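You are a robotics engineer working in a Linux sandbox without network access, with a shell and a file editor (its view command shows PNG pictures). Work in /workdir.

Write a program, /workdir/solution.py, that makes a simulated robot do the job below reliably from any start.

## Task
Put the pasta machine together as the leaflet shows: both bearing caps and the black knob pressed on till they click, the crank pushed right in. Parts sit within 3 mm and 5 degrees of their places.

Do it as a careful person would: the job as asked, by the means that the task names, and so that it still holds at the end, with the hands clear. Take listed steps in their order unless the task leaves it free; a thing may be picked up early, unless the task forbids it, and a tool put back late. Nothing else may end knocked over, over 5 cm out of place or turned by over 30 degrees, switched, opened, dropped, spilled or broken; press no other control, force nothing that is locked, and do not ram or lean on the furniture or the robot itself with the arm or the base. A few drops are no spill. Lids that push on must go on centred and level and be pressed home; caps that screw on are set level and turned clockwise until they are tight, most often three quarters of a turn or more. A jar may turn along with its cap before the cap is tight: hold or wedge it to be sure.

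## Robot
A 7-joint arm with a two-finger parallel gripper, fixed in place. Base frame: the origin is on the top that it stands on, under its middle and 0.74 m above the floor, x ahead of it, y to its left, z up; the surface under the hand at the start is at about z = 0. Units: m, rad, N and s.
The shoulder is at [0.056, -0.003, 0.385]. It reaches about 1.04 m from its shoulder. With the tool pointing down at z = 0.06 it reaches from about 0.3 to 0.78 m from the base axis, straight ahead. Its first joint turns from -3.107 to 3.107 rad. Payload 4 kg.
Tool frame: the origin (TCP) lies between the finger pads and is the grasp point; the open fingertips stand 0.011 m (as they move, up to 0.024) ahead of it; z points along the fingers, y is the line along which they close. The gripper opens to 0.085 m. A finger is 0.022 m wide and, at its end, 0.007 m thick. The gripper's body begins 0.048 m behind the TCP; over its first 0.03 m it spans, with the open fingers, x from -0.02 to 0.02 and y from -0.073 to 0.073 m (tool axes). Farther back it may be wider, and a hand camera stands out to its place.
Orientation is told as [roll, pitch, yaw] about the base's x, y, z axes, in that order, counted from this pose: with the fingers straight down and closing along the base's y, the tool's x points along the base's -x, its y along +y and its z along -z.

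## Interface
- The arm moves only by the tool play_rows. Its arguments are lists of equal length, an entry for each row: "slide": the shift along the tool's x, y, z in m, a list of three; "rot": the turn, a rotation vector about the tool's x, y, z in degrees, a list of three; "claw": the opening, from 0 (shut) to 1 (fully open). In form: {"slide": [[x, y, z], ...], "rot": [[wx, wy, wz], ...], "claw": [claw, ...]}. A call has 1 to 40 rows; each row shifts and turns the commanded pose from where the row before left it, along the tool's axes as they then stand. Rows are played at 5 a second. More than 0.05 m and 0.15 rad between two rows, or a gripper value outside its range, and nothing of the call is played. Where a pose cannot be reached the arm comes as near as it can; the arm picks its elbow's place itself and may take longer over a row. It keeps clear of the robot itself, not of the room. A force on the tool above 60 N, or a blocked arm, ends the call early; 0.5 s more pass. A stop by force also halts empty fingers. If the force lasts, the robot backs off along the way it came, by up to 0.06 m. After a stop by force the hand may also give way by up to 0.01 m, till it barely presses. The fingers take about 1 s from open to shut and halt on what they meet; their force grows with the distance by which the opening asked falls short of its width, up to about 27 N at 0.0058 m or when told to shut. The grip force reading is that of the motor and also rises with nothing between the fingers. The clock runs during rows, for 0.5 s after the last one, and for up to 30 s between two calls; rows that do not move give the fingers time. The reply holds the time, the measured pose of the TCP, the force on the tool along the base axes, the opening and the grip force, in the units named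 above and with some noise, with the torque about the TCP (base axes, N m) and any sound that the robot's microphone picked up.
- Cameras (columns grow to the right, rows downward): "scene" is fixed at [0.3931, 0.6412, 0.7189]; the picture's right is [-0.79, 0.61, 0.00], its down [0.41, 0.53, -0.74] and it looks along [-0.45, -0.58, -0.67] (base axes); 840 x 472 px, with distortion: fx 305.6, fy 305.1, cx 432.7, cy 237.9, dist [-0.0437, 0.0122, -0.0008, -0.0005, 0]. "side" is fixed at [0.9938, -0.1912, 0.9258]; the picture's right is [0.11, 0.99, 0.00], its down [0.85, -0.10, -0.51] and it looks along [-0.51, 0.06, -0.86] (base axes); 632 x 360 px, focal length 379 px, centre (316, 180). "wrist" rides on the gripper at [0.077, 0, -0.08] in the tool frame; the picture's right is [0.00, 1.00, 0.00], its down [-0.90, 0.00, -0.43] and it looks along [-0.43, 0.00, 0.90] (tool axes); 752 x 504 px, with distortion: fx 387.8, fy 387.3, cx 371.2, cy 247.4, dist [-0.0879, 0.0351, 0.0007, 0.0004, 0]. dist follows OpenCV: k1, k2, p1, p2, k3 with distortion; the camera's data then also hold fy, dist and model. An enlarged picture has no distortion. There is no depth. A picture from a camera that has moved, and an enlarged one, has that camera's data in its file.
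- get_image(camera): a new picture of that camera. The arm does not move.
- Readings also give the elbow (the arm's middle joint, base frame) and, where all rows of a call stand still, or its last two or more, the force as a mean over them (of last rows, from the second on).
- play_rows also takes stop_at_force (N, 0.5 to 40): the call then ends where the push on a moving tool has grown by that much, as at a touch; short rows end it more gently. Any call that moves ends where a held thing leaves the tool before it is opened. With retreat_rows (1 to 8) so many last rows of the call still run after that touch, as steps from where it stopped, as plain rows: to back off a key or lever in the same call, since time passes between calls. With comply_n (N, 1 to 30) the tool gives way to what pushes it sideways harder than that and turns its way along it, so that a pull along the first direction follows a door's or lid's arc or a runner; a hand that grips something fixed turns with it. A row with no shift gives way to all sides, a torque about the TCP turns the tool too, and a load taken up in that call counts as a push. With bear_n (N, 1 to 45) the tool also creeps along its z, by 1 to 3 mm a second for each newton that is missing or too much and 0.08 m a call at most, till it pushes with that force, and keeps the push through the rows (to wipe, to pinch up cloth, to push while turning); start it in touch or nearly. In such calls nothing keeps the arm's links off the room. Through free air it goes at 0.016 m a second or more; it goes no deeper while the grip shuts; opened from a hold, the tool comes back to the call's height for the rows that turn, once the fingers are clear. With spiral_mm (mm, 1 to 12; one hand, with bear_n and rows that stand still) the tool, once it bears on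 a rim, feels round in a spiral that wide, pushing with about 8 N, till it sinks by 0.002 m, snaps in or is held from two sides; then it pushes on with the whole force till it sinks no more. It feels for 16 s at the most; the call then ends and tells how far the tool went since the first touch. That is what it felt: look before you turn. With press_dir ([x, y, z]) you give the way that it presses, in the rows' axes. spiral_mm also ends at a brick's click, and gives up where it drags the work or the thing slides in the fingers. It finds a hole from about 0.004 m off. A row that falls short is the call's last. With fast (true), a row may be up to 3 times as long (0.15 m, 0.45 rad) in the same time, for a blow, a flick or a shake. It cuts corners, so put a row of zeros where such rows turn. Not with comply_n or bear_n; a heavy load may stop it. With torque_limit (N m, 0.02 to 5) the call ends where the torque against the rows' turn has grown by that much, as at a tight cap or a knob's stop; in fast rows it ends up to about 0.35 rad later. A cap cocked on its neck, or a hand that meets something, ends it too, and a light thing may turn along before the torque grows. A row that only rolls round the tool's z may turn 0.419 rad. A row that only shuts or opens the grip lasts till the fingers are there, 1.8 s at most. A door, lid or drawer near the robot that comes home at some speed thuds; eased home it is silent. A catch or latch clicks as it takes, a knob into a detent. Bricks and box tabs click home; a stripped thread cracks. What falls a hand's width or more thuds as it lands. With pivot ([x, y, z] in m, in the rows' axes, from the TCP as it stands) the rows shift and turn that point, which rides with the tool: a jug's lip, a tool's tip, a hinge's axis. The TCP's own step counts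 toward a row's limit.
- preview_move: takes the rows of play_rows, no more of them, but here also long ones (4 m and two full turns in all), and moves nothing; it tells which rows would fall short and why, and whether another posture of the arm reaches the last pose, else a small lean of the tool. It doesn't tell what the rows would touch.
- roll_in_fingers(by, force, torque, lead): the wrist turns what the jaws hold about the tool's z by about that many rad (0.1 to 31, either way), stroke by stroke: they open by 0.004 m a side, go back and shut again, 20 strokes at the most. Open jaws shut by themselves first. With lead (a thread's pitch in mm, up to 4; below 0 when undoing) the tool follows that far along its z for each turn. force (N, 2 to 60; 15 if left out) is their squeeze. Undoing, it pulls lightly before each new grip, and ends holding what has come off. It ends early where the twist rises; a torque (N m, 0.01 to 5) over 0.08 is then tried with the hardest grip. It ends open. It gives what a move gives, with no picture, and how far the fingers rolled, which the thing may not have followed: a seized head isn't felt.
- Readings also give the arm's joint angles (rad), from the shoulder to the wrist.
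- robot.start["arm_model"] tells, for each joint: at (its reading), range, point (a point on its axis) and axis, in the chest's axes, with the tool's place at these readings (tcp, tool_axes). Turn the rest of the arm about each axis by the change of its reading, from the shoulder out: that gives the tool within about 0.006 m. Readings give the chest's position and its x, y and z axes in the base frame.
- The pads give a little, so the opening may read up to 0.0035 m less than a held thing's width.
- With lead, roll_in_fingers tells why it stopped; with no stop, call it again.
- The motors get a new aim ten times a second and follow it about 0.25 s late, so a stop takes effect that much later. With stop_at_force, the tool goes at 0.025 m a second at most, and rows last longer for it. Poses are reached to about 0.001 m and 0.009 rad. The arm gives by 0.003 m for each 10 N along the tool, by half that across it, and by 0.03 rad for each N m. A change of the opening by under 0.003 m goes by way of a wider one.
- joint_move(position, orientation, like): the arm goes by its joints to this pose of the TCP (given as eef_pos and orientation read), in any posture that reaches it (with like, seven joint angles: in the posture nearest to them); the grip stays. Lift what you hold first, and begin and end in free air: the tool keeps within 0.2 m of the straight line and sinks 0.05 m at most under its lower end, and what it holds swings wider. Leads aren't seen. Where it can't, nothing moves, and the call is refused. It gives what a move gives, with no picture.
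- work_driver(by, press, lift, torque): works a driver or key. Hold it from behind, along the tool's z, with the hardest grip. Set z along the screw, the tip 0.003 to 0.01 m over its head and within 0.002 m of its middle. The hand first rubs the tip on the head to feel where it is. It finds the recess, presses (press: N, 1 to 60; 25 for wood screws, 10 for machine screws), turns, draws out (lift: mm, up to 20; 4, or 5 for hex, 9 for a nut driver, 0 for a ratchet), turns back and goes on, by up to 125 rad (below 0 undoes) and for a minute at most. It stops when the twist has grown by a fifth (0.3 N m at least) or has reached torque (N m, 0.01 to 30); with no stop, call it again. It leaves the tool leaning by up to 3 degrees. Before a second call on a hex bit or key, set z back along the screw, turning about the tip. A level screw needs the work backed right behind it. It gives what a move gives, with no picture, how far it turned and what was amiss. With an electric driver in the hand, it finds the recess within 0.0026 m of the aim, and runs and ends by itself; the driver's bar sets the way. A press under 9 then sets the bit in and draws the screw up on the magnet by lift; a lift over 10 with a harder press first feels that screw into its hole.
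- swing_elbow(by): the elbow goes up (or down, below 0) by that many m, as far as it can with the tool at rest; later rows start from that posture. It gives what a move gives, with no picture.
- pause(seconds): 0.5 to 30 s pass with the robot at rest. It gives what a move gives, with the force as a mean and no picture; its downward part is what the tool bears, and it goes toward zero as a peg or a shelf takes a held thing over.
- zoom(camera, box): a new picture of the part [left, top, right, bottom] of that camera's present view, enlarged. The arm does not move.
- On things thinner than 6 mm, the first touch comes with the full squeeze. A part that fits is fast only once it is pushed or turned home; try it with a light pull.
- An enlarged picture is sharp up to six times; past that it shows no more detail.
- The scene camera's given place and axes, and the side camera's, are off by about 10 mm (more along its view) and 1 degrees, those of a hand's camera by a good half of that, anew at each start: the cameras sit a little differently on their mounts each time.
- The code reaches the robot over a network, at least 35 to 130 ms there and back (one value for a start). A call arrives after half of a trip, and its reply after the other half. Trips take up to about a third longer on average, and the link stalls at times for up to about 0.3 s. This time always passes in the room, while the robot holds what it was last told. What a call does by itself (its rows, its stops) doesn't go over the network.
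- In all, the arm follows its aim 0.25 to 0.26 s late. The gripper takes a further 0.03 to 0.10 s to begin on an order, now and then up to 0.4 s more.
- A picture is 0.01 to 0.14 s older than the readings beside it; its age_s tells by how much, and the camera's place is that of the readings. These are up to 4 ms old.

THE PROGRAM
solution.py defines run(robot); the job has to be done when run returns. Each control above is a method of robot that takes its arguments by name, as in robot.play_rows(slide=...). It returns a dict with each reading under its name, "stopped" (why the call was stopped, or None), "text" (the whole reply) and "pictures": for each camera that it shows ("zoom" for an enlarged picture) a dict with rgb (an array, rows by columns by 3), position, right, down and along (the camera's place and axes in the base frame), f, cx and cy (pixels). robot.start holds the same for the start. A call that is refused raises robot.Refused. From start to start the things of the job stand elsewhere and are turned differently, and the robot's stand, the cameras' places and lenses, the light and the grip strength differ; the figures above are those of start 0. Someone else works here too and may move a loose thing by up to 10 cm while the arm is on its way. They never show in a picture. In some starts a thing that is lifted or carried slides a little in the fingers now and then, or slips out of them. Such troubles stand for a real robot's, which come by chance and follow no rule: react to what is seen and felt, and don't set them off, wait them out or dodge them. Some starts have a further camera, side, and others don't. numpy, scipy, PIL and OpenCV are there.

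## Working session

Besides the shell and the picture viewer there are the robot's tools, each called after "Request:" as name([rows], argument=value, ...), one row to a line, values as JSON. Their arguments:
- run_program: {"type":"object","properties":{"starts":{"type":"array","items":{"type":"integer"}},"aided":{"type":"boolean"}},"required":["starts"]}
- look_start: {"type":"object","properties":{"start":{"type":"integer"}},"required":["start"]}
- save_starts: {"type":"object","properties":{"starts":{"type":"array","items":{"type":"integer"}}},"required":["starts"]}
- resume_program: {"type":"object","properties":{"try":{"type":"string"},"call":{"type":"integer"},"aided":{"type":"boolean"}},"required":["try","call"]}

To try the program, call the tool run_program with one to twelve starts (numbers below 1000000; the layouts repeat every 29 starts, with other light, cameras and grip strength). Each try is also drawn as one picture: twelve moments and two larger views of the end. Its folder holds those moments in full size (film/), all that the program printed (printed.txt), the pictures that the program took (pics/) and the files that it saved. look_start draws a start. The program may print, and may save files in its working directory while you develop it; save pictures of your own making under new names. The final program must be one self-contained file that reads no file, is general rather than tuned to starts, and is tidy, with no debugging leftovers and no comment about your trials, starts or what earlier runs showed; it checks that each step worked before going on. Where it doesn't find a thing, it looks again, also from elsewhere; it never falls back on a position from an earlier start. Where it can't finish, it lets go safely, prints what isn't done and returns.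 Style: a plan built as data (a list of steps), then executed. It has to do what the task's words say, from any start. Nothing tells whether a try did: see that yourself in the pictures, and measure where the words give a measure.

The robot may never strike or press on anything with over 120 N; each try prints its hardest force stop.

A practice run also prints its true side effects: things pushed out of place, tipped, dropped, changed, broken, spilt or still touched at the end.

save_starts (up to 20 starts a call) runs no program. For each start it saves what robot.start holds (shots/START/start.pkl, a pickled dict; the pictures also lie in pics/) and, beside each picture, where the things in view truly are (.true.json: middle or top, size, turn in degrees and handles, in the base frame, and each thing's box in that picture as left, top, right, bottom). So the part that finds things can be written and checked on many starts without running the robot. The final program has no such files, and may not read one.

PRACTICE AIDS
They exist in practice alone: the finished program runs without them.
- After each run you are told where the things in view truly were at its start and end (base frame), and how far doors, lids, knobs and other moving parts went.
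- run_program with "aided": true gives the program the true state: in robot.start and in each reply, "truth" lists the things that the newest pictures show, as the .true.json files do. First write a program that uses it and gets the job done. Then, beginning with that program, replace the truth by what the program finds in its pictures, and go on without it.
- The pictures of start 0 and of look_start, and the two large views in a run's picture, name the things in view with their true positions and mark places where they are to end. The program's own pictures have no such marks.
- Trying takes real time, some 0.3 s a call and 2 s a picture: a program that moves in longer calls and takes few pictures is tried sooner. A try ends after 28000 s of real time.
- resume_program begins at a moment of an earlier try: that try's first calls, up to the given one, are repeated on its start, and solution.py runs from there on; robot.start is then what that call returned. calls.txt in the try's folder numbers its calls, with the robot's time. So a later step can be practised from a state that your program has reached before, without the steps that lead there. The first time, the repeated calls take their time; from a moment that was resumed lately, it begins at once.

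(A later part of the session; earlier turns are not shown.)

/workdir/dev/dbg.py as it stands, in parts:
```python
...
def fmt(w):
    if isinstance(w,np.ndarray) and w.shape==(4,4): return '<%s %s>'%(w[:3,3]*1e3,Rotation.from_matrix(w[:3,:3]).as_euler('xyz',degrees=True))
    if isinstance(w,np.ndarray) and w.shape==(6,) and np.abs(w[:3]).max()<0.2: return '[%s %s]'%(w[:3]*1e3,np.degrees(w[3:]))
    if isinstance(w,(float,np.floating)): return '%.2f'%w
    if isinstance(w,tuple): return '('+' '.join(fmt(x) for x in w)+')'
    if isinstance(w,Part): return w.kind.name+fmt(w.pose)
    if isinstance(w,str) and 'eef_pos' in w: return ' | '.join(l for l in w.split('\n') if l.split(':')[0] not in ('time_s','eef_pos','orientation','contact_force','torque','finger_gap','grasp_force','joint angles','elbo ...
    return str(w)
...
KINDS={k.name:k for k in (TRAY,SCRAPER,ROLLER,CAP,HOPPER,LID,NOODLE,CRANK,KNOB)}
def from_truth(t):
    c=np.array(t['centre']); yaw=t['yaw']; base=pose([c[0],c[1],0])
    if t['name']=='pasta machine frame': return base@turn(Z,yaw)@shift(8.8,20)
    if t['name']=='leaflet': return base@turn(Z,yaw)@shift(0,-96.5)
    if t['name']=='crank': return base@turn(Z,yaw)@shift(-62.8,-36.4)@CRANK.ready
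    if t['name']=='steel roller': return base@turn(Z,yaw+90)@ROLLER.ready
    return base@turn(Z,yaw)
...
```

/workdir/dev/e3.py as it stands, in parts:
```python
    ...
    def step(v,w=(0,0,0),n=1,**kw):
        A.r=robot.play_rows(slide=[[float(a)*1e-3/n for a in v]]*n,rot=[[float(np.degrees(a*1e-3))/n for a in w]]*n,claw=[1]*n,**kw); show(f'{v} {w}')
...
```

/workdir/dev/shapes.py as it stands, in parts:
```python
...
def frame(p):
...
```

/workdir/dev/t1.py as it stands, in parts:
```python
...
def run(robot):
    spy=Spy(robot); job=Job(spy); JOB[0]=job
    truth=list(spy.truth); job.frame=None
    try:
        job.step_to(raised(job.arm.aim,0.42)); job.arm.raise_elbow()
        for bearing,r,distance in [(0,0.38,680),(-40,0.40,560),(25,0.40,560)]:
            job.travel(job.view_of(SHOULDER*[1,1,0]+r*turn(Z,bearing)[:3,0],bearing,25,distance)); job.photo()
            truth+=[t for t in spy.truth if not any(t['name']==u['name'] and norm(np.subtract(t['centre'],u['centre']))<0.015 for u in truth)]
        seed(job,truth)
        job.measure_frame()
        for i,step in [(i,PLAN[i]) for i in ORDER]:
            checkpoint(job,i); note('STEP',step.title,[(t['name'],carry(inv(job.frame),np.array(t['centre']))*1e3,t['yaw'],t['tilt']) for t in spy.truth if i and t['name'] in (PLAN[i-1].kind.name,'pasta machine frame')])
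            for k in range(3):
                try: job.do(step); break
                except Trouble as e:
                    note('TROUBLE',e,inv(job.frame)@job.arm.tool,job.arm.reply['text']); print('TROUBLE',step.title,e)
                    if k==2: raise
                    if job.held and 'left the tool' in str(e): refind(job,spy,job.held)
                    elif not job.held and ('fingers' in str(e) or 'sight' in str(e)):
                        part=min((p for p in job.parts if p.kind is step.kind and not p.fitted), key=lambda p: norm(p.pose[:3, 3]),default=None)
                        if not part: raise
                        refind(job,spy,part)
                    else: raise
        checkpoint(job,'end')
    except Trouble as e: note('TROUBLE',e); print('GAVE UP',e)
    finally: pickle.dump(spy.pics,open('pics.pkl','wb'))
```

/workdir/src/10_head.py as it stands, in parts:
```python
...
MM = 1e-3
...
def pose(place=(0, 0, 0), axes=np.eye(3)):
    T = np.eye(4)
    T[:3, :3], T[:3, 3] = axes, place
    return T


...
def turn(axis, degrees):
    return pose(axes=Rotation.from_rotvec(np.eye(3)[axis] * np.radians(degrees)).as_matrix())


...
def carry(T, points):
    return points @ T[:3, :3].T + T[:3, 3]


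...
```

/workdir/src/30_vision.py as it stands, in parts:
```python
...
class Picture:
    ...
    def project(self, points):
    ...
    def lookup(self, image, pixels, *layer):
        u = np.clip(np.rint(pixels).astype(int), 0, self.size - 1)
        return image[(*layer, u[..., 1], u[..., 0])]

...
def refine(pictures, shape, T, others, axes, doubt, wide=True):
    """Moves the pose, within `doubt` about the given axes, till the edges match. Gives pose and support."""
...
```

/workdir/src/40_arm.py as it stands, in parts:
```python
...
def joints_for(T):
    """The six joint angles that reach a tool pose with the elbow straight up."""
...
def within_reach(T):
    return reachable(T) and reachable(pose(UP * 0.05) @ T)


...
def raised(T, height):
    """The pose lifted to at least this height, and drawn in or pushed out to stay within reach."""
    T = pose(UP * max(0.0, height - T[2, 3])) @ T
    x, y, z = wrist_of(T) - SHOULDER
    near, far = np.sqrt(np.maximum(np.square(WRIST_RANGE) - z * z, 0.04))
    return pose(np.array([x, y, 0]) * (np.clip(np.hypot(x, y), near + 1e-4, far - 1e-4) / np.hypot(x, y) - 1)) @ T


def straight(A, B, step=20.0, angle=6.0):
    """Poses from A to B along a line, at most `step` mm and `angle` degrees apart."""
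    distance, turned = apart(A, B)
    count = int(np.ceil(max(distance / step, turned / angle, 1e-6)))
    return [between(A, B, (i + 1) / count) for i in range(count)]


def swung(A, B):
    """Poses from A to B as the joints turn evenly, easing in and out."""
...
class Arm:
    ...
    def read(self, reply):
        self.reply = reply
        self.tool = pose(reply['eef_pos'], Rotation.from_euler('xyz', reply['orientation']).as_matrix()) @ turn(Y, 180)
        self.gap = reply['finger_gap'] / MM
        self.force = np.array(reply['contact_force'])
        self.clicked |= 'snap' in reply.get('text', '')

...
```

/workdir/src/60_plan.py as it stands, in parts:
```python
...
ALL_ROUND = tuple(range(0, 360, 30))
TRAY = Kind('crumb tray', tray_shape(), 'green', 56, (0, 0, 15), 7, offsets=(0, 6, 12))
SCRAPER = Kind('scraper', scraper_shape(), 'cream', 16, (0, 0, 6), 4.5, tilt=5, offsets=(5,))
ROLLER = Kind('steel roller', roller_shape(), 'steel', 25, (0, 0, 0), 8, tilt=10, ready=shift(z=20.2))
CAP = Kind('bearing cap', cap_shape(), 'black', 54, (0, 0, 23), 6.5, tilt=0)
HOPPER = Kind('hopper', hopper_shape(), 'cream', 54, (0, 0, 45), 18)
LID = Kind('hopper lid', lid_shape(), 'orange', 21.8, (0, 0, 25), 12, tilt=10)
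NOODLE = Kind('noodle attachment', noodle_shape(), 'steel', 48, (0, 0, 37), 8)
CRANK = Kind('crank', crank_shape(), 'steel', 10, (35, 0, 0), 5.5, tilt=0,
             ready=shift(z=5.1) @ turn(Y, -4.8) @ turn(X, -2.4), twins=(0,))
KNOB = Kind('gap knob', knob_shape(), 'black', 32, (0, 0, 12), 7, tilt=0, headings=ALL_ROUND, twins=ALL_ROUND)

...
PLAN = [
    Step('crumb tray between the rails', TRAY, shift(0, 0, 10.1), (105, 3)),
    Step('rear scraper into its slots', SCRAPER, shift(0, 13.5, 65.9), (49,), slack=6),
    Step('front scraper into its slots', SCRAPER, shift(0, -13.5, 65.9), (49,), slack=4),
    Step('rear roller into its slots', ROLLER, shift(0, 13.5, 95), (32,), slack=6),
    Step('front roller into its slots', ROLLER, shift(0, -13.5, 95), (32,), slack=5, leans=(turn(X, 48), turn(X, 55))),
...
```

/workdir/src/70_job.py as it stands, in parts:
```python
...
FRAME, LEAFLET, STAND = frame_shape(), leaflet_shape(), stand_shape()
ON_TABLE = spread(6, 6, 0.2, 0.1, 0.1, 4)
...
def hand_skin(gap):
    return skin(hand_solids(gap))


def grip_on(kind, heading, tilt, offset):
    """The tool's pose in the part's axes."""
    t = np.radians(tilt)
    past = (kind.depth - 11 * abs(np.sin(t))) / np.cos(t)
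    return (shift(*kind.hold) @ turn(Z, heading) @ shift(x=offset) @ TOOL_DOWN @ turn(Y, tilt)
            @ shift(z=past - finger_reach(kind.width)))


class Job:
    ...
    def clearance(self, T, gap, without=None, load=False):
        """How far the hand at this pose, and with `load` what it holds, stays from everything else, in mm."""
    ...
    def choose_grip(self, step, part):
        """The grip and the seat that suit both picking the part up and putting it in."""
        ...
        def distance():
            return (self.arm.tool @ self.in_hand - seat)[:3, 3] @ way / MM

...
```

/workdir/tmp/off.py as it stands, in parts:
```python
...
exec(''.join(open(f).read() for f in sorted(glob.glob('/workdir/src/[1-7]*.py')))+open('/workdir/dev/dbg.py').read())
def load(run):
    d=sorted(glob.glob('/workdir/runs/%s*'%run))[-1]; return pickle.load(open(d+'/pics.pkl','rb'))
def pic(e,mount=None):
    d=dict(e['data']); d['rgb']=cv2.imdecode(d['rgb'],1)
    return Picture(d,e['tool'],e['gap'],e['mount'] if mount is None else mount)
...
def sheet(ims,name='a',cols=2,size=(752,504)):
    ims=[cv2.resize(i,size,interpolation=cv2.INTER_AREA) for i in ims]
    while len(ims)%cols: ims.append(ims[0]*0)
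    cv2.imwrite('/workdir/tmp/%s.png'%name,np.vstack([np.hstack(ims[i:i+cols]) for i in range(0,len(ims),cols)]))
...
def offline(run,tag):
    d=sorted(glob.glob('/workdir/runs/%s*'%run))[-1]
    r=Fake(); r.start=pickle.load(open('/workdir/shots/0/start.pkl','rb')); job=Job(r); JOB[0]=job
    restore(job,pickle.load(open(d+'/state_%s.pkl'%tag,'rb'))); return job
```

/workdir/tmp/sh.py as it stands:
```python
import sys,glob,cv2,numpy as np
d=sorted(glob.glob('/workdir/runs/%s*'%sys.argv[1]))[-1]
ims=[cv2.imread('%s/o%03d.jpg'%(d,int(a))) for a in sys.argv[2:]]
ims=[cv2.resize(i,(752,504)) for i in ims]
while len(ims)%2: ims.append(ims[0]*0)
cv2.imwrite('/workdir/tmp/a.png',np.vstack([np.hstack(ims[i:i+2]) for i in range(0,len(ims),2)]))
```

```bash
cd /workdir && grep -h -E "closed|settled" runs/019_start*/log.txt | sed 's/.*\] \[\([^]]*\)\]$/\1/' | awk '{if ($5>1.2||$5<-1.2||$6<0.1) print}' | head -20; cd tmp; cat > t.py <<'E'
from off import *
import time
for run,i in (('019_start2',10),('019_start5',10),('019_start6',9)):
    job=offline(run,i); e=load(run)[-1]; step=PLAN[i]
    part=[p for p in job.parts if p.kind is step.kind][0]
    grip,seat=job.choose_grip(step,part)
    job.held=part; job.in_hand=e['in_hand']; start=e['tool']; gap=e['gap']
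    goal=pose(job.frame[:3,:3]@step.way*(step.gates[0]+14)*MM)@seat@inv(job.in_hand)
    room=lambda ps:min(job.clearance(T,gap,load=True) for T in ps)
    t=time.time(); print(run,fmt(inv(job.frame)@start),fmt(inv(job.frame)@goal),room([start]),room([goal]),joints_for(start),joints_for(goal),time.time()-t)
    for height in (0.12,0.18,0.24,0.33):
        a, b = raised(start, height), raised(goal, height)
        up, across, down = straight(start, a), swung(a, b), straight(b, goal)
        print(height,fmt(inv(job.frame)@a),'%.1f %.1f %.1f %.1f %.1f'%(room([a]),room([b]),room(up),room(across),room(down)))
E
python3 t.py
```

```text
 0.02  0.86 -0.07  2.38  0.15 -0.05  2.27
-0.13  0.91 -0.19  2.36 -0.54  0.08 -0.26
-0.8   0.92 -0.04  2.4  -0.3   0.01  0.36
 0.64  0.89  0.09  2.29 -0.47 -0.05 -1.05
-0.05  0.86 -0.04  2.38  0.55 -0.05  1.78
-0.92  0.94 -0.13  2.4  -0.56  0.04  0.25
-0.02  0.87 -0.07  2.39  0.31 -0.06  1.92
-0.79  0.92  0.08  2.4  -0.7  -0.01 -1.82
-0.89  0.94  0.26  2.43 -1.4   0.93 -1.3 Traceback (most recent call last):
  File "/workdir/tmp/t.py", line 4, in <module>
    job=offline(run,i); e=load(run)[-1]; step=PLAN[i]
  File "/workdir/tmp/off.py", line 22, in offline
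    restore(job,pickle.load(open(d+'/state_%s.pkl'%tag,'rb'))); return job
                            ~~~~^^^^^^^^^^^^^^^^^^^^^^^^^^^^
FileNotFoundError: [Errno 2] No such file or directory: '/workdir/runs/019_start28/state_10.pkl'
```

```bash
cd /workdir/tmp && python3 - <<'E'
s=open('off.py').read()
s=s.replace("sorted(glob.glob('/workdir/runs/%s*'%run))[-1]","folder(run)").replace("def load(run):","def folder(run): return '/workdir/runs/%s_start%s'%(run.split('_')[0],run.split('_')[1].replace('start',''))\ndef load(run):")
open('off.py','w').write(s)
s=open('sh.py').read()
s=s.replace("sorted(glob.glob('/workdir/runs/%s*'%sys.argv[1]))[-1]","'/workdir/runs/%s_start%s'%(sys.argv[1].split('_')[0],sys.argv[1].split('_')[1].replace('start',''))")
open('sh.py','w').write(s)
E
python3 t.py
```

```text
019_start2 <[167.33 124.75  57.  ] [-177.43    9.58 -175.52]> <[170.48   0.56 109.09] [-134.91    3.56 -176.31]> 16.925916154164362 8.302230198236485 [-0.77  0.81  2.42  0.38  0.09 -0.45] [-1.1   0.94  2.45  1.39  0.71 -1.83] 0.014621257781982422
0.12 <[167.32 124.75 119.9 ] [-177.43    9.58 -175.52]> 1.7 12.0 1.4 -11.0 8.3
0.18 <[167.31 124.74 179.9 ] [-177.43    9.58 -175.52]> 30.0 30.0 1.4 30.0 8.3
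0.24 <[167.3  124.73 239.9 ] [-177.43    9.58 -175.52]> 30.0 30.0 1.4 30.0 8.3
0.33 <[167.28 124.72 329.9 ] [-177.43    9.58 -175.52]> 30.0 30.0 1.4 30.0 8.3
019_start5 <[186.51 106.33  58.05] [-177.44   14.68  159.41]> <[168.15 -13.12 115.09] [-179.83   10.    179.97]> 16.801431452923598 8.030389466200957 [-0.82  0.83  2.42  0.82  0.17 -0.49] [-0.29  0.62  2.29  0.23  0.39  0.28] 0.006615400314331055
0.12 <[186.49 106.32 120.05] [-177.44   14.68  159.41]> 4.0 12.0 2.3 10.1 8.0
0.18 <[186.48 106.3  180.05] [-177.44   14.68  159.41]> 30.0 30.0 2.3 30.0 8.0
0.24 <[186.46 106.29 240.05] [-177.44   14.68  159.41]> 30.0 30.0 2.3 30.0 8.0
0.33 <[186.44 106.27 330.05] [-177.44   14.68  159.41]> 30.0 30.0 2.3 30.0 8.0
019_start6 <[235.78  24.48  83.09] [179.82  19.83 166.62]> <[ -5.7  -80.34 123.76] [159.47  19.18 173.  ]> -1.6149245174750386 5.962380694701747 [ 0.5   0.77  2.43  0.83  0.31 -0.11] [ 0.63  1.04  1.22 -0.05  1.36  0.71] 0.01748204231262207
0.12 <[235.78  24.47 120.29] [179.82  19.83 166.62]> -7.2 6.0 -13.8 -8.1 6.0
0.18 <[235.78  24.46 180.29] [179.82  19.83 166.62]> 28.1 16.1 -14.6 -6.1 6.0
0.24 <[235.77  24.46 240.29] [179.82  19.83 166.62]> 30.0 30.0 -14.8 14.9 6.0
0.33 <[235.76  24.45 330.29] [179.82  19.83 166.62]> 30.0 30.0 -14.2 30.0 6.0
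```

```bash
cd /workdir; grep -h -A1 "STEP front roller" runs/019_start*/log.txt | grep grip | cut -c1-200; cd tmp; cat > t.py <<'E'
from off import *
job=offline('019_3',4); step=PLAN[4]
part=[p for p in job.parts if p.kind is step.kind and not p.fitted][0]; kind=part.kind
print(fmt(inv(job.frame)@part.pose),fmt(inv(job.frame)@job.leaflet))
for p in job.parts: print(p.kind.name,p.fitted,fmt(inv(job.frame)@p.pose))
for heading, tilt, offset in itertools.product(kind.headings, range(-35, 40, 10), kind.offsets):
    grip = grip_on(kind, heading, tilt, offset)
    for twin, (rank, lean) in itertools.product(kind.twins, enumerate(step.leans)):
        seat = job.frame @ step.seat @ lean @ turn(Z, twin)
        if rank==0: print(heading,tilt,twin,rank,within_reach(part.pose@grip),within_reach(seat@grip),joints_for(seat@grip),'%.1f %.1f'%(job.clearance(part.pose @ grip, kind.width + 12, part),job.clearance(seat @ grip, kind.width + step.slack, part)))
E
python3 t.py
```

```text
 178 258s grip (5.07 0.52) <[ 3.09 -0.   17.55] [180. -10. 180.]> [-0.48  1.19  1.06 -0.1   0.73  0.46] [ 0.08  1.07  1.59 -0.72  1.18  1.31]
 189 288s grip (4.58 1.00) <[ 3.09 -0.   17.55] [180. -10. 180.]> [-0.47  1.26  0.9  -0.09  0.83  0.42] [ 0.08  1.07  1.59 -0.72  1.18  1.31]
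 205 301s grip (5.39 0.18) <[ 3.09 -0.   17.55] [180. -10. 180.]> [-0.49  1.19  1.06 -0.08  0.73  0.39] [ 0.08  1.07  1.59 -0.72  1.19  1.31]
 178 262s grip (5.30 0.18) <[ 3.09 -0.   17.55] [180. -10. 180.]> [-0.51  1.18  1.08 -0.03  0.7   0.11] [ 0.08  1.07  1.59 -0.72  1.18  1.31]
 216 311s grip (5.08 0.44) <[ 3.09 -0.   17.55] [180. -10. 180.]> [ 0.37  1.15  1.18 -0.07  0.64  0.28] [ 0.94  1.09  1.5  -0.65  1.26  1.3 ]
 180 256s grip (5.30 0.22) <[ 3.09 -0.   17.55] [180. -10. 180.]> [-0.47  1.18  1.08 -0.06  0.7   0.25] [ 0.08  1.07  1.59 -0.72  1.18  1.31]Traceback (most recent call last):
  File "/workdir/tmp/t.py", line 4, in <module>
    print(fmt(inv(job.frame)@part.pose),fmt(inv(job.frame)@job.leaflet))
                                            ~~~~~~~~~~~~~~^~~~~~~~~~~~
ValueError: matmul: Input operand 1 does not have enough dimensions (has 0, gufunc core with signature (n?,k),(k,m?)->(n?,m?) requires 1)
```

```bash
cd /workdir/tmp; cat > t.py <<'E'
from off import *
job=offline('019_0',4); step=PLAN[4]
part=[p for p in job.parts if p.kind is step.kind and not p.fitted][0]; kind=part.kind
things={'frame':(FRAME,job.frame),'rear scr':(SCRAPER.shape,job.frame@PLAN[1].seat),'front scr':(SCRAPER.shape,job.frame@PLAN[2].seat),'rear rol':(ROLLER.shape,job.frame@PLAN[3].seat)}
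import dataclasses
for depth in (8,6,5):
  k=dataclasses.replace(kind,depth=depth)
  for tilt in (-10,0):
    for lean in (35,42,48,55,62):
        grip=grip_on(k,180,tilt,0); T=job.frame@step.seat@turn(X,lean)@grip
        out=[]
        for gap in (25,30):
            pts=carry(T,hand_skin(gap)); out.append({n:round(s.distance(carry(inv(w),pts),0.03)*1e3,1) for n,(s,w) in things.items()})
        print(depth,tilt,lean,within_reach(T),[[float(v) for v in o.values()] for o in out])
E
python3 t.py; grep -h -A22 "STEP front roller" ../runs/019_start[045]/log.txt | grep -E "down|open|seated|entered" | cut -c1-150
```

```text
8 -10 35 True [[30.0, 16.1, 1.8, -4.5], [30.0, 15.5, 2.4, -4.9]]
8 -10 42 True [[30.0, 17.4, 0.1, -2.4], [30.0, 17.2, 0.4, -2.2]]
8 -10 48 True [[30.0, 18.7, -1.3, -0.3], [30.0, 18.7, -1.2, 0.0]]
8 -10 55 True [[30.0, 19.6, -3.4, 2.0], [30.0, 20.8, -3.0, 1.7]]
8 -10 62 True [[30.0, 17.8, -5.7, 3.4], [30.0, 19.0, -4.7, 3.6]]
8 0 35 True [[30.0, 15.6, 1.8, -4.5], [30.0, 15.5, 2.4, -4.9]]
8 0 42 True [[30.0, 17.2, 0.1, -2.4], [30.0, 17.2, 0.4, -2.4]]
8 0 48 True [[30.0, 18.7, -1.3, -0.3], [30.0, 18.7, -1.2, -0.2]]
8 0 55 True [[30.0, 19.6, -3.4, 1.7], [30.0, 20.8, -3.3, 1.7]]
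8 0 62 True [[30.0, 17.8, -5.7, 3.4], [30.0, 19.0, -5.7, 3.6]]
6 -10 35 True [[30.0, 18.1, 3.7, -2.6], [30.0, 17.5, 4.3, -2.9]]
6 -10 42 True [[30.0, 19.4, 2.1, -0.4], [30.0, 19.1, 2.4, -0.2]]
6 -10 48 True [[30.0, 20.7, 0.7, 1.7], [30.0, 20.7, 0.8, 1.9]]
6 -10 55 True [[30.0, 21.3, -1.5, 4.0], [30.0, 22.5, -1.0, 3.7]]
6 -10 62 True [[30.0, 19.6, -3.7, 5.4], [30.0, 20.7, -3.0, 5.6]]
6 0 35 True [[30.0, 17.5, 3.7, -2.6], [30.0, 17.5, 4.3, -2.9]]
6 0 42 True [[30.0, 19.2, 2.1, -0.4], [30.0, 19.1, 2.4, -0.4]]
6 0 48 True [[30.0, 20.7, 0.7, 1.7], [30.0, 20.7, 0.8, 1.7]]
6 0 55 True [[30.0, 21.3, -1.5, 3.7], [30.0, 22.5, -1.5, 3.7]]
6 0 62 True [[30.0, 19.6, -3.7, 5.4], [30.0, 20.7, -3.8, 5.6]]
5 -10 35 True [[30.0, 19.0, 4.7, -1.6], [30.0, 18.4, 5.3, -1.9]]
5 -10 42 True [[30.0, 20.4, 3.1, 0.6], [30.0, 20.1, 3.4, 0.8]]
5 -10 48 True [[30.0, 21.7, 1.7, 2.7], [30.0, 21.7, 1.8, 2.9]]
5 -10 55 True [[30.0, 22.1, -0.5, 5.0], [30.0, 23.5, -0.0, 4.7]]
5 -10 62 True [[30.0, 20.5, -2.8, 6.4], [30.0, 21.6, -2.1, 6.6]]
5 0 35 True [[30.0, 18.5, 4.7, -1.6], [30.0, 18.4, 5.3, -1.9]]
5 0 42 True [[30.0, 20.2, 3.1, 0.6], [30.0, 20.1, 3.4, 0.6]]
5 0 48 True [[30.0, 21.7, 1.7, 2.7], [30.0, 21.7, 1.8, 2.7]]
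5 0 55 True [[30.0, 22.1, -0.5, 4.7], [30.0, 23.5, -0.5, 4.7]]
5 0 62 True [[30.0, 20.5, -2.8, 6.4], [30.0, 21.6, -2.8, 6.6]]
 204 290s entered [[ 0.05 -0.21 27.98] [-0.02 -0.07 -0.13]] [-0.6  0.5 -2.2] 
 207 294s down [[-0.24 -0.46  1.76] [-0.04 -0.01 -0.2 ]] [-1.2 -0.2 -0.9] stopped in row 6: TOUCH
 209 295s open 29.90 [0.1 0.2 0.4] 
 215 304s seated steel roller<[ 444.66 -171.19   94.82] [  1.29   0.3  135.2 ]> 0.87 [[-0.19  0.31 -0.1 ] [1.29 0.27 0.16]]
 228 333s entered [[ 0.65 -0.96 28.05] [0.13 0.14 0.01]] [ 0.  -1.5 -2.7] 
 231 336s down [[ 0.13 -1.17  2.57] [ 0.07  0.15 -0.12]] [ 0.3 -0.5  0.2] stopped in row 4: TOUCH
 233 337s open 30.20 [0.3 0.6 0.5] 
 240 348s seated steel roller<[ 444.06 -170.82   95.18] [  0.42   0.22 135.14]> 0.97 [[ 0.21  0.36 -0.01] [0.41 0.2  0.15]]
 205 294s entered [[ 0.04 -0.21 28.89] [-0.16 -0.24  0.29]] [-0.1 -0.6 -2.5] 
 208 298s down [[-0.41 -0.28  0.52] [-0.05 -0.21  0.16]] [-0.3  1.3  3.3] 
 210 299s open 30.60 [0.  0.8 0. ] 
 217 310s seated steel roller<[ 444.55 -171.18   94.62] [ -1.21   0.11 135.23]> 0.94 [[-0.19  0.48 -0.4 ] [-1.19  0.09  0.16]]
```

```bash
cd /workdir/tmp; cat > t.py <<'E'
from off import *
ims=[]
for s,ks in ((0,(0,1)),(3,(0,1)),(6,(0,2))):
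    L=load('019_%d'%s)
    for k in ks: ims.append(pic(L[k]).rgb[:,:,::-1])
sheet(ims)
E
python3 t.py
```

```text
(no output)
```

View /workdir/tmp/a.png

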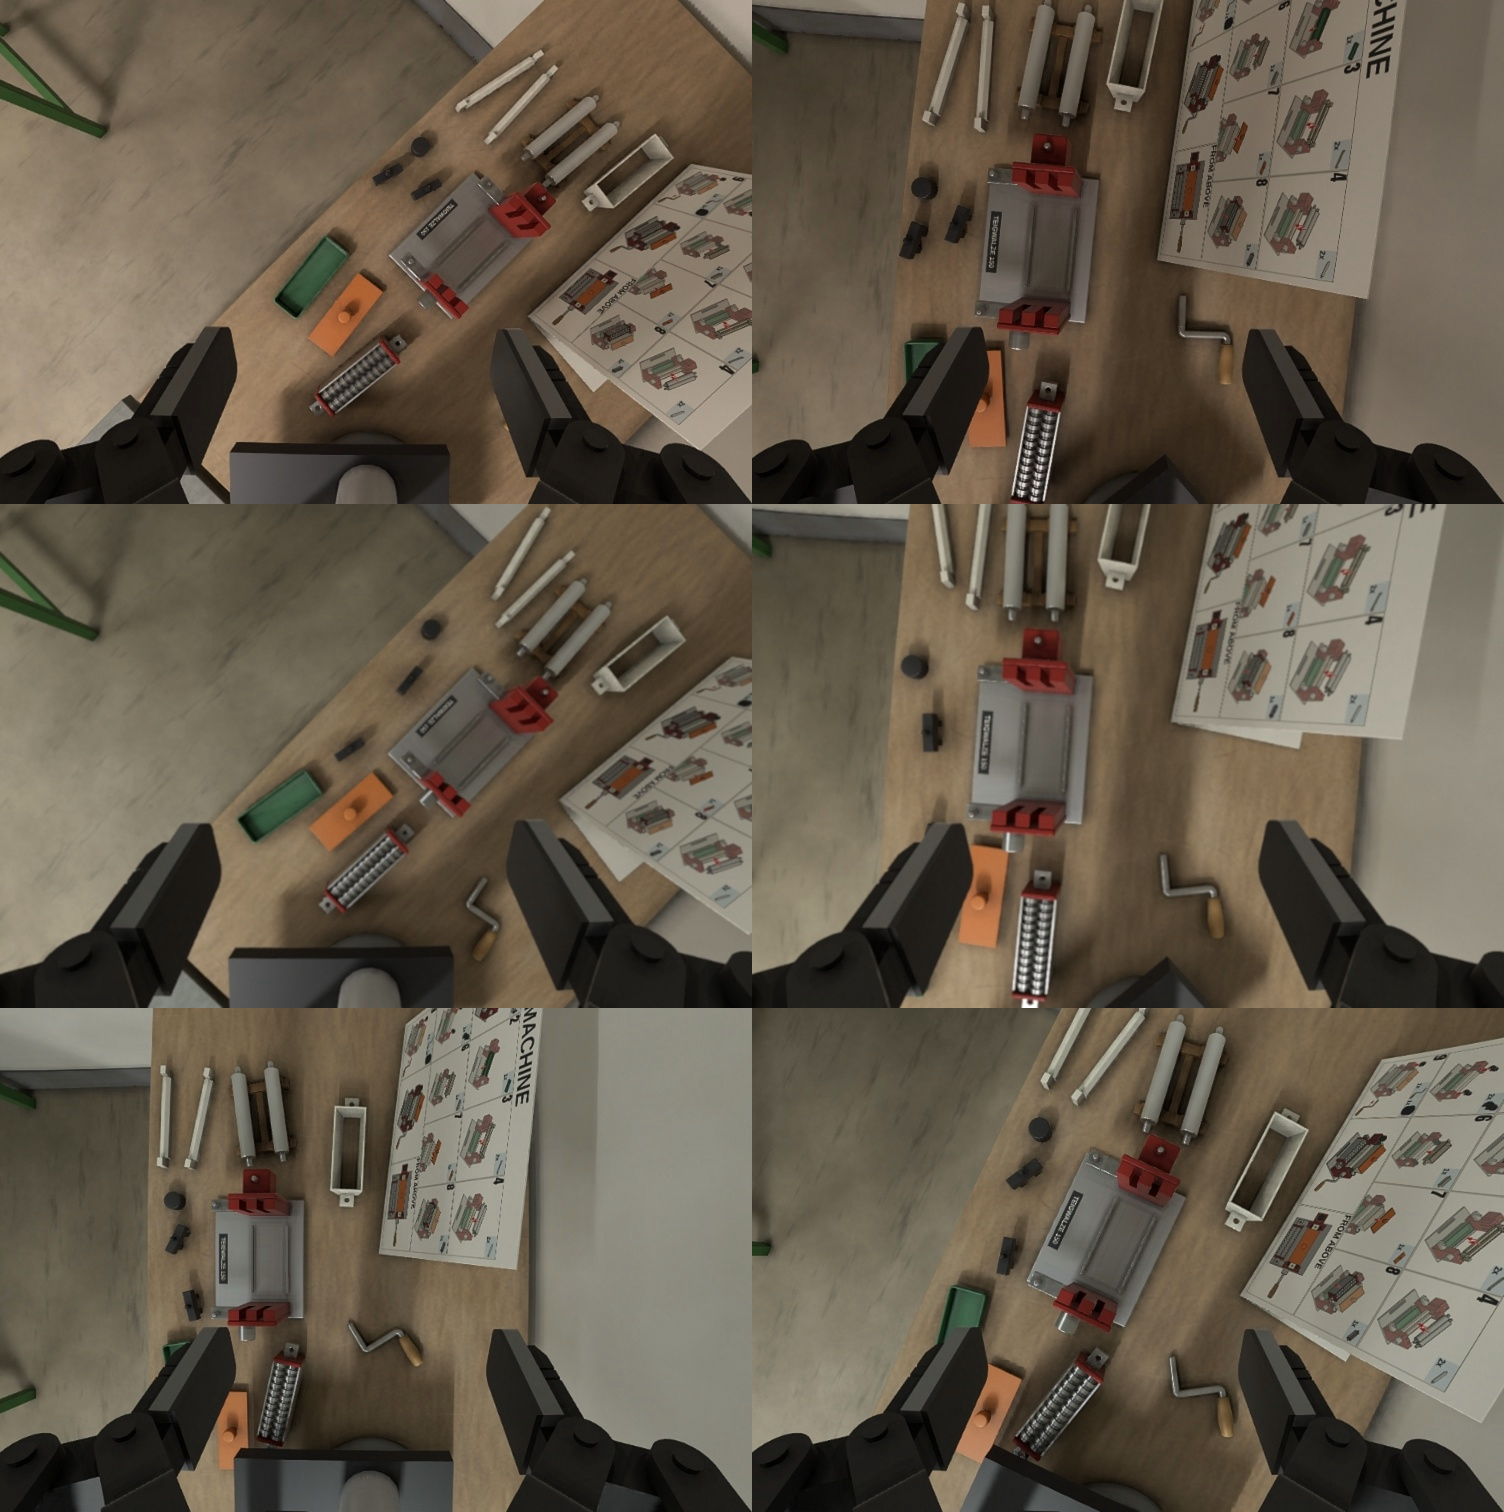

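```bash
cd /workdir/tmp; cat > t.py <<'E'
from off import *
import collections
def truths(L):
    out=[]
    for e in L[:12]:
        out+=[t for t in e['truth'] if not any(t['name']==u['name'] and norm(np.subtract(t['centre'],u['centre']))<0.015 for u in out)]
    return out
PTS={'crumb tray':[[x,0,2] for x in range(-50,51,20)],'scraper':[[x,0,14] for x in range(-60,61,20)],'steel roller':[[x,y,5] for x in range(-60,61,20) for y in (-5,0,5)],'bearing cap':[[0,y,26] for y in (-18,-9,9,18)],
'hopper':[[x,y,22] for x in (-80,80,90,-90) for y in (-8,8)],'hopper lid':[[x,y,10] for x in (-50,-30,30,50) for y in (-15,15)],'noodle attachment':[[x,y,48] for x in (-71,71) for y in (-15,0,15)],'crank':[[x,0,2] for x in (10,25,40)]+[[55.8,y,2] for y in (20,35,50)],'gap knob':[[x,y,19] for x in (-6,6) for y in (-6,6)],
'pasta machine frame':[[x,y,110] for x in (-90,90) for y in (-28,0,28)],'leaflet':[[x,130*t,265*t] for x in (-205,205) for t in (0.1,0.3,0.5,0.7)]}
D=collections.defaultdict(list)
for s in (0,2,3,4,5,6,7,28):
    L=load('019_%d'%s); tr=truths(L); ref=None
    for k in range(6):
        p=pic(L[k]); f=np.log(cv2.GaussianBlur(p.rgb.astype(np.float32),(0,0),0.7)+4); f=np.dstack([f[...,0]-f[...,1],f[...,2]-f[...,1],f[...,1]])
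        g=np.array([[0.06+r*np.cos(a),r*np.sin(a),0] for r in np.linspace(0.15,0.4,12) for a in np.linspace(-0.8,0.4,30)]); px=p.project(g); ok=p.lookup(p.free,px)>0
        if ref is None: ref=np.median(p.lookup(f,px[ok]),0); print(s,ref)
        wood=(np.abs(f[...,:2]-ref[:2]).max(2)<0.06)&(p.free>0); ref[2]=np.median(f[...,2][wood])
        F=[from_truth(t) for t in tr if t['name']=='pasta machine frame'][0]
        for n,g in (('table',[[x,y,0] for x in (-100,-50,0,50) for y in (100,130)]+[[x,-215,0] for x in range(-300,300,60)]),('floor',[[x,-600,-740] for x in range(-300,300,100)]),('base',[[x,y,10] for x in (-30,0,30) for y in (-50,0,15)])):
            px=p.project(carry(F,np.array(g)*MM)); ok=p.lookup(p.free,px)>0; D[n]+=list(p.lookup(f,px[ok])-ref)
        for t in tr:
            if t['name'] not in PTS: continue
            T=from_truth(t); shape=KINDS[t['name']].shape if t['name'] in KINDS else (FRAME if 'frame' in t['name'] else LEAFLET)
            try: T,sup=refine([p],shape,T,(),T,ON_TABLE)
            except Trouble: continue
            px=p.project(carry(T,np.array(PTS[t['name']])*MM)); ok=p.lookup(p.free,px)>0
            if sup>0.5 or t['name']=='leaflet': D[t['name']]+=list(p.lookup(f,px[ok])-ref)
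for n,v in D.items(): print('%-22s'%n,len(v),*[np.percentile(np.array(v)[:,c],[5,25,50,75,95]) for c in range(3)])
E
python3 t.py
```

```text
0 [ 0.22 -0.28  4.46]
2 [ 0.18 -0.24  4.67]
3 [ 0.18 -0.26  4.41]
4 [ 0.18 -0.22  4.31]
5 [ 0.2  -0.28  4.54]
6 [ 0.15 -0.26  4.52]
7 [ 0.2  -0.22  4.57]
28 [ 0.17 -0.22  4.41]
table                  744 [-0.13 -0.02 -0.    0.01  0.02] [-0.06 -0.03 -0.01  0.01  0.1 ] [-0.49 -0.12  0.04  0.16  0.29]
floor                  258 [-0.12 -0.1  -0.08 -0.02  0.01] [-0.03  0.01  0.07  0.08  0.11] [-1.08 -0.    0.09  0.16  0.24]
base                   413 [-0.16 -0.14 -0.12 -0.1  -0.05] [0.14 0.16 0.17 0.2  0.22] [-0.3  -0.16 -0.08  0.09  0.37]
crumb tray             205 [-0.68 -0.62 -0.54 -0.49 -0.45] [-0.11 -0.08 -0.02  0.01  0.04] [-0.14 -0.01  0.07  0.15  0.28]
scraper                446 [-0.16 -0.15 -0.15 -0.14 -0.13] [0.13 0.15 0.15 0.16 0.16] [0.39 0.54 0.59 0.62 0.7 ]
steel roller           1382 [-0.17 -0.16 -0.15 -0.15 -0.14] [0.15 0.16 0.17 0.17 0.18] [0.17 0.25 0.3  0.34 0.41]
hopper                 212 [-0.16 -0.15 -0.14 -0.13 -0.12] [0.11 0.13 0.14 0.15 0.17] [0.06 0.27 0.36 0.46 0.56]
hopper lid             300 [0.07 0.16 0.27 0.33 0.37] [-0.42 -0.32 -0.17 -0.01  0.11] [-0.06  0.07  0.2   0.33  0.5 ]
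noodle attachment      175 [-0.09  0.42  0.65  0.77  0.91] [-0.02  0.09  0.14  0.18  0.24] [-1.71 -1.16 -0.87 -0.67 -0.15]
bearing cap            349 [-0.23 -0.19 -0.18 -0.15 -0.11] [0.14 0.21 0.22 0.24 0.26] [-1.16 -0.95 -0.79 -0.58 -0.39]
gap knob               171 [-0.21 -0.18 -0.16 -0.14 -0.11] [0.17 0.2  0.22 0.23 0.26] [-0.96 -0.88 -0.8  -0.68 -0.52]
pasta machine frame    263 [0.47 0.81 0.87 0.9  0.97] [0.04 0.08 0.1  0.13 0.22] [-1.19 -0.99 -0.9  -0.8  -0.51]
leaflet                106 [-0.15 -0.14 -0.14 -0.13 -0.05] [0.06 0.15 0.16 0.17 0.18] [-0.11  0.35  0.43  0.51  0.65]
crank                  231 [-0.16 -0.14 -0.13 -0.12 -0.1 ] [0.13 0.15 0.16 0.17 0.19] [-0.27 -0.12 -0.02  0.05  0.14]
```

```bash
cd /workdir/tmp; cat > t.py <<'E'
from off import *
import re,collections
for s in (0,2,3,4,5,6,7,28):
    L=load('019_%d'%s); t0=pickle.load(open('/workdir/shots/%d/start.pkl'%s,'rb'))
    first={}
    import json
    tr=[t for f in glob.glob('/workdir/shots/%d/pics/*.true.json'%s) for t in json.load(open(f))['things']]
    for e in L[:14]:
        for t in e['truth']:
            c=[u for u in tr if u['name']==t['name']]
            if c and min(norm(np.subtract(u['centre'],t['centre'])) for u in c)>0.004 and t['name']!='crumb tray': print(s,e['call'],t['name'],t['centre'])
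D=collections.defaultdict(list)
for f in glob.glob('/workdir/runs/019*/log.txt'):
    for l in open(f):
        m=re.search(r's (look|held|seated) ([a-z ]+)<.*?> (?:#\d+ )?([\d.]+)(?: \[\[.*?\]\] ([\d.]+))?',l)
        if m: D[m[1],m[2]].append(max(float(m[3]),float(m[4] or 0)))
for k in sorted(D): print(k,len(D[k]),np.sort(D[k])[:3],np.median(D[k]))
E
python3 t.py
```

```text
('held', 'bearing cap') 62 [0.93 0.95 0.95] 0.99
('held', 'crank') 15 [0.6  0.76 0.78] 0.89
('held', 'crumb tray') 63 [0.83 0.85 0.85] 0.9
('held', 'gap knob') 10 [0.97 0.97 0.98] 0.99
('held', 'hopper') 30 [0.84 0.88 0.89] 0.94
('held', 'hopper lid') 30 [0.87 0.9  0.92] 0.96
('held', 'noodle attachment') 26 [0.81 0.82 0.83] 0.865
('held', 'scraper') 74 [0.48 0.48 0.48] 0.56
('held', 'steel roller') 65 [0.78 0.81 0.84] 0.96
('look', 'bearing cap') 24 [0.88 0.89 0.89] 0.92
('look', 'crank') 10 [0.7  0.77 0.78] 0.805
('look', 'crumb tray') 16 [0.78 0.83 0.85] 0.885
('look', 'gap knob') 4 [0.89 0.91 0.97] 0.94
('look', 'hopper') 12 [0.89 0.91 0.91] 0.95
('look', 'hopper lid') 12 [0.9  0.93 0.93] 0.95
('look', 'noodle attachment') 12 [0.7  0.71 0.71] 0.8300000000000001
('look', 'scraper') 32 [0.59 0.6  0.61] 0.655
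('look', 'steel roller') 26 [0.86 0.88 0.89] 0.96
('seated', 'bearing cap') 12 [0.87 0.88 0.89] 0.92
('seated', 'crank') 4 [0.75 0.84 0.85] 0.845
('seated', 'crumb tray') 7 [0.61 0.72 0.79] 0.79
('seated', 'gap knob') 2 [0.85 0.86] 0.855
('seated', 'hopper') 6 [0.9  0.9  0.93] 0.935
('seated', 'hopper lid') 6 [0.91 0.94 0.95] 0.95
('seated', 'noodle attachment') 5 [0.76 0.77 0.77] 0.77
('seated', 'scraper') 14 [0.71 0.72 0.72] 0.775
('seated', 'steel roller') 13 [0.84 0.85 0.87] 0.94
```

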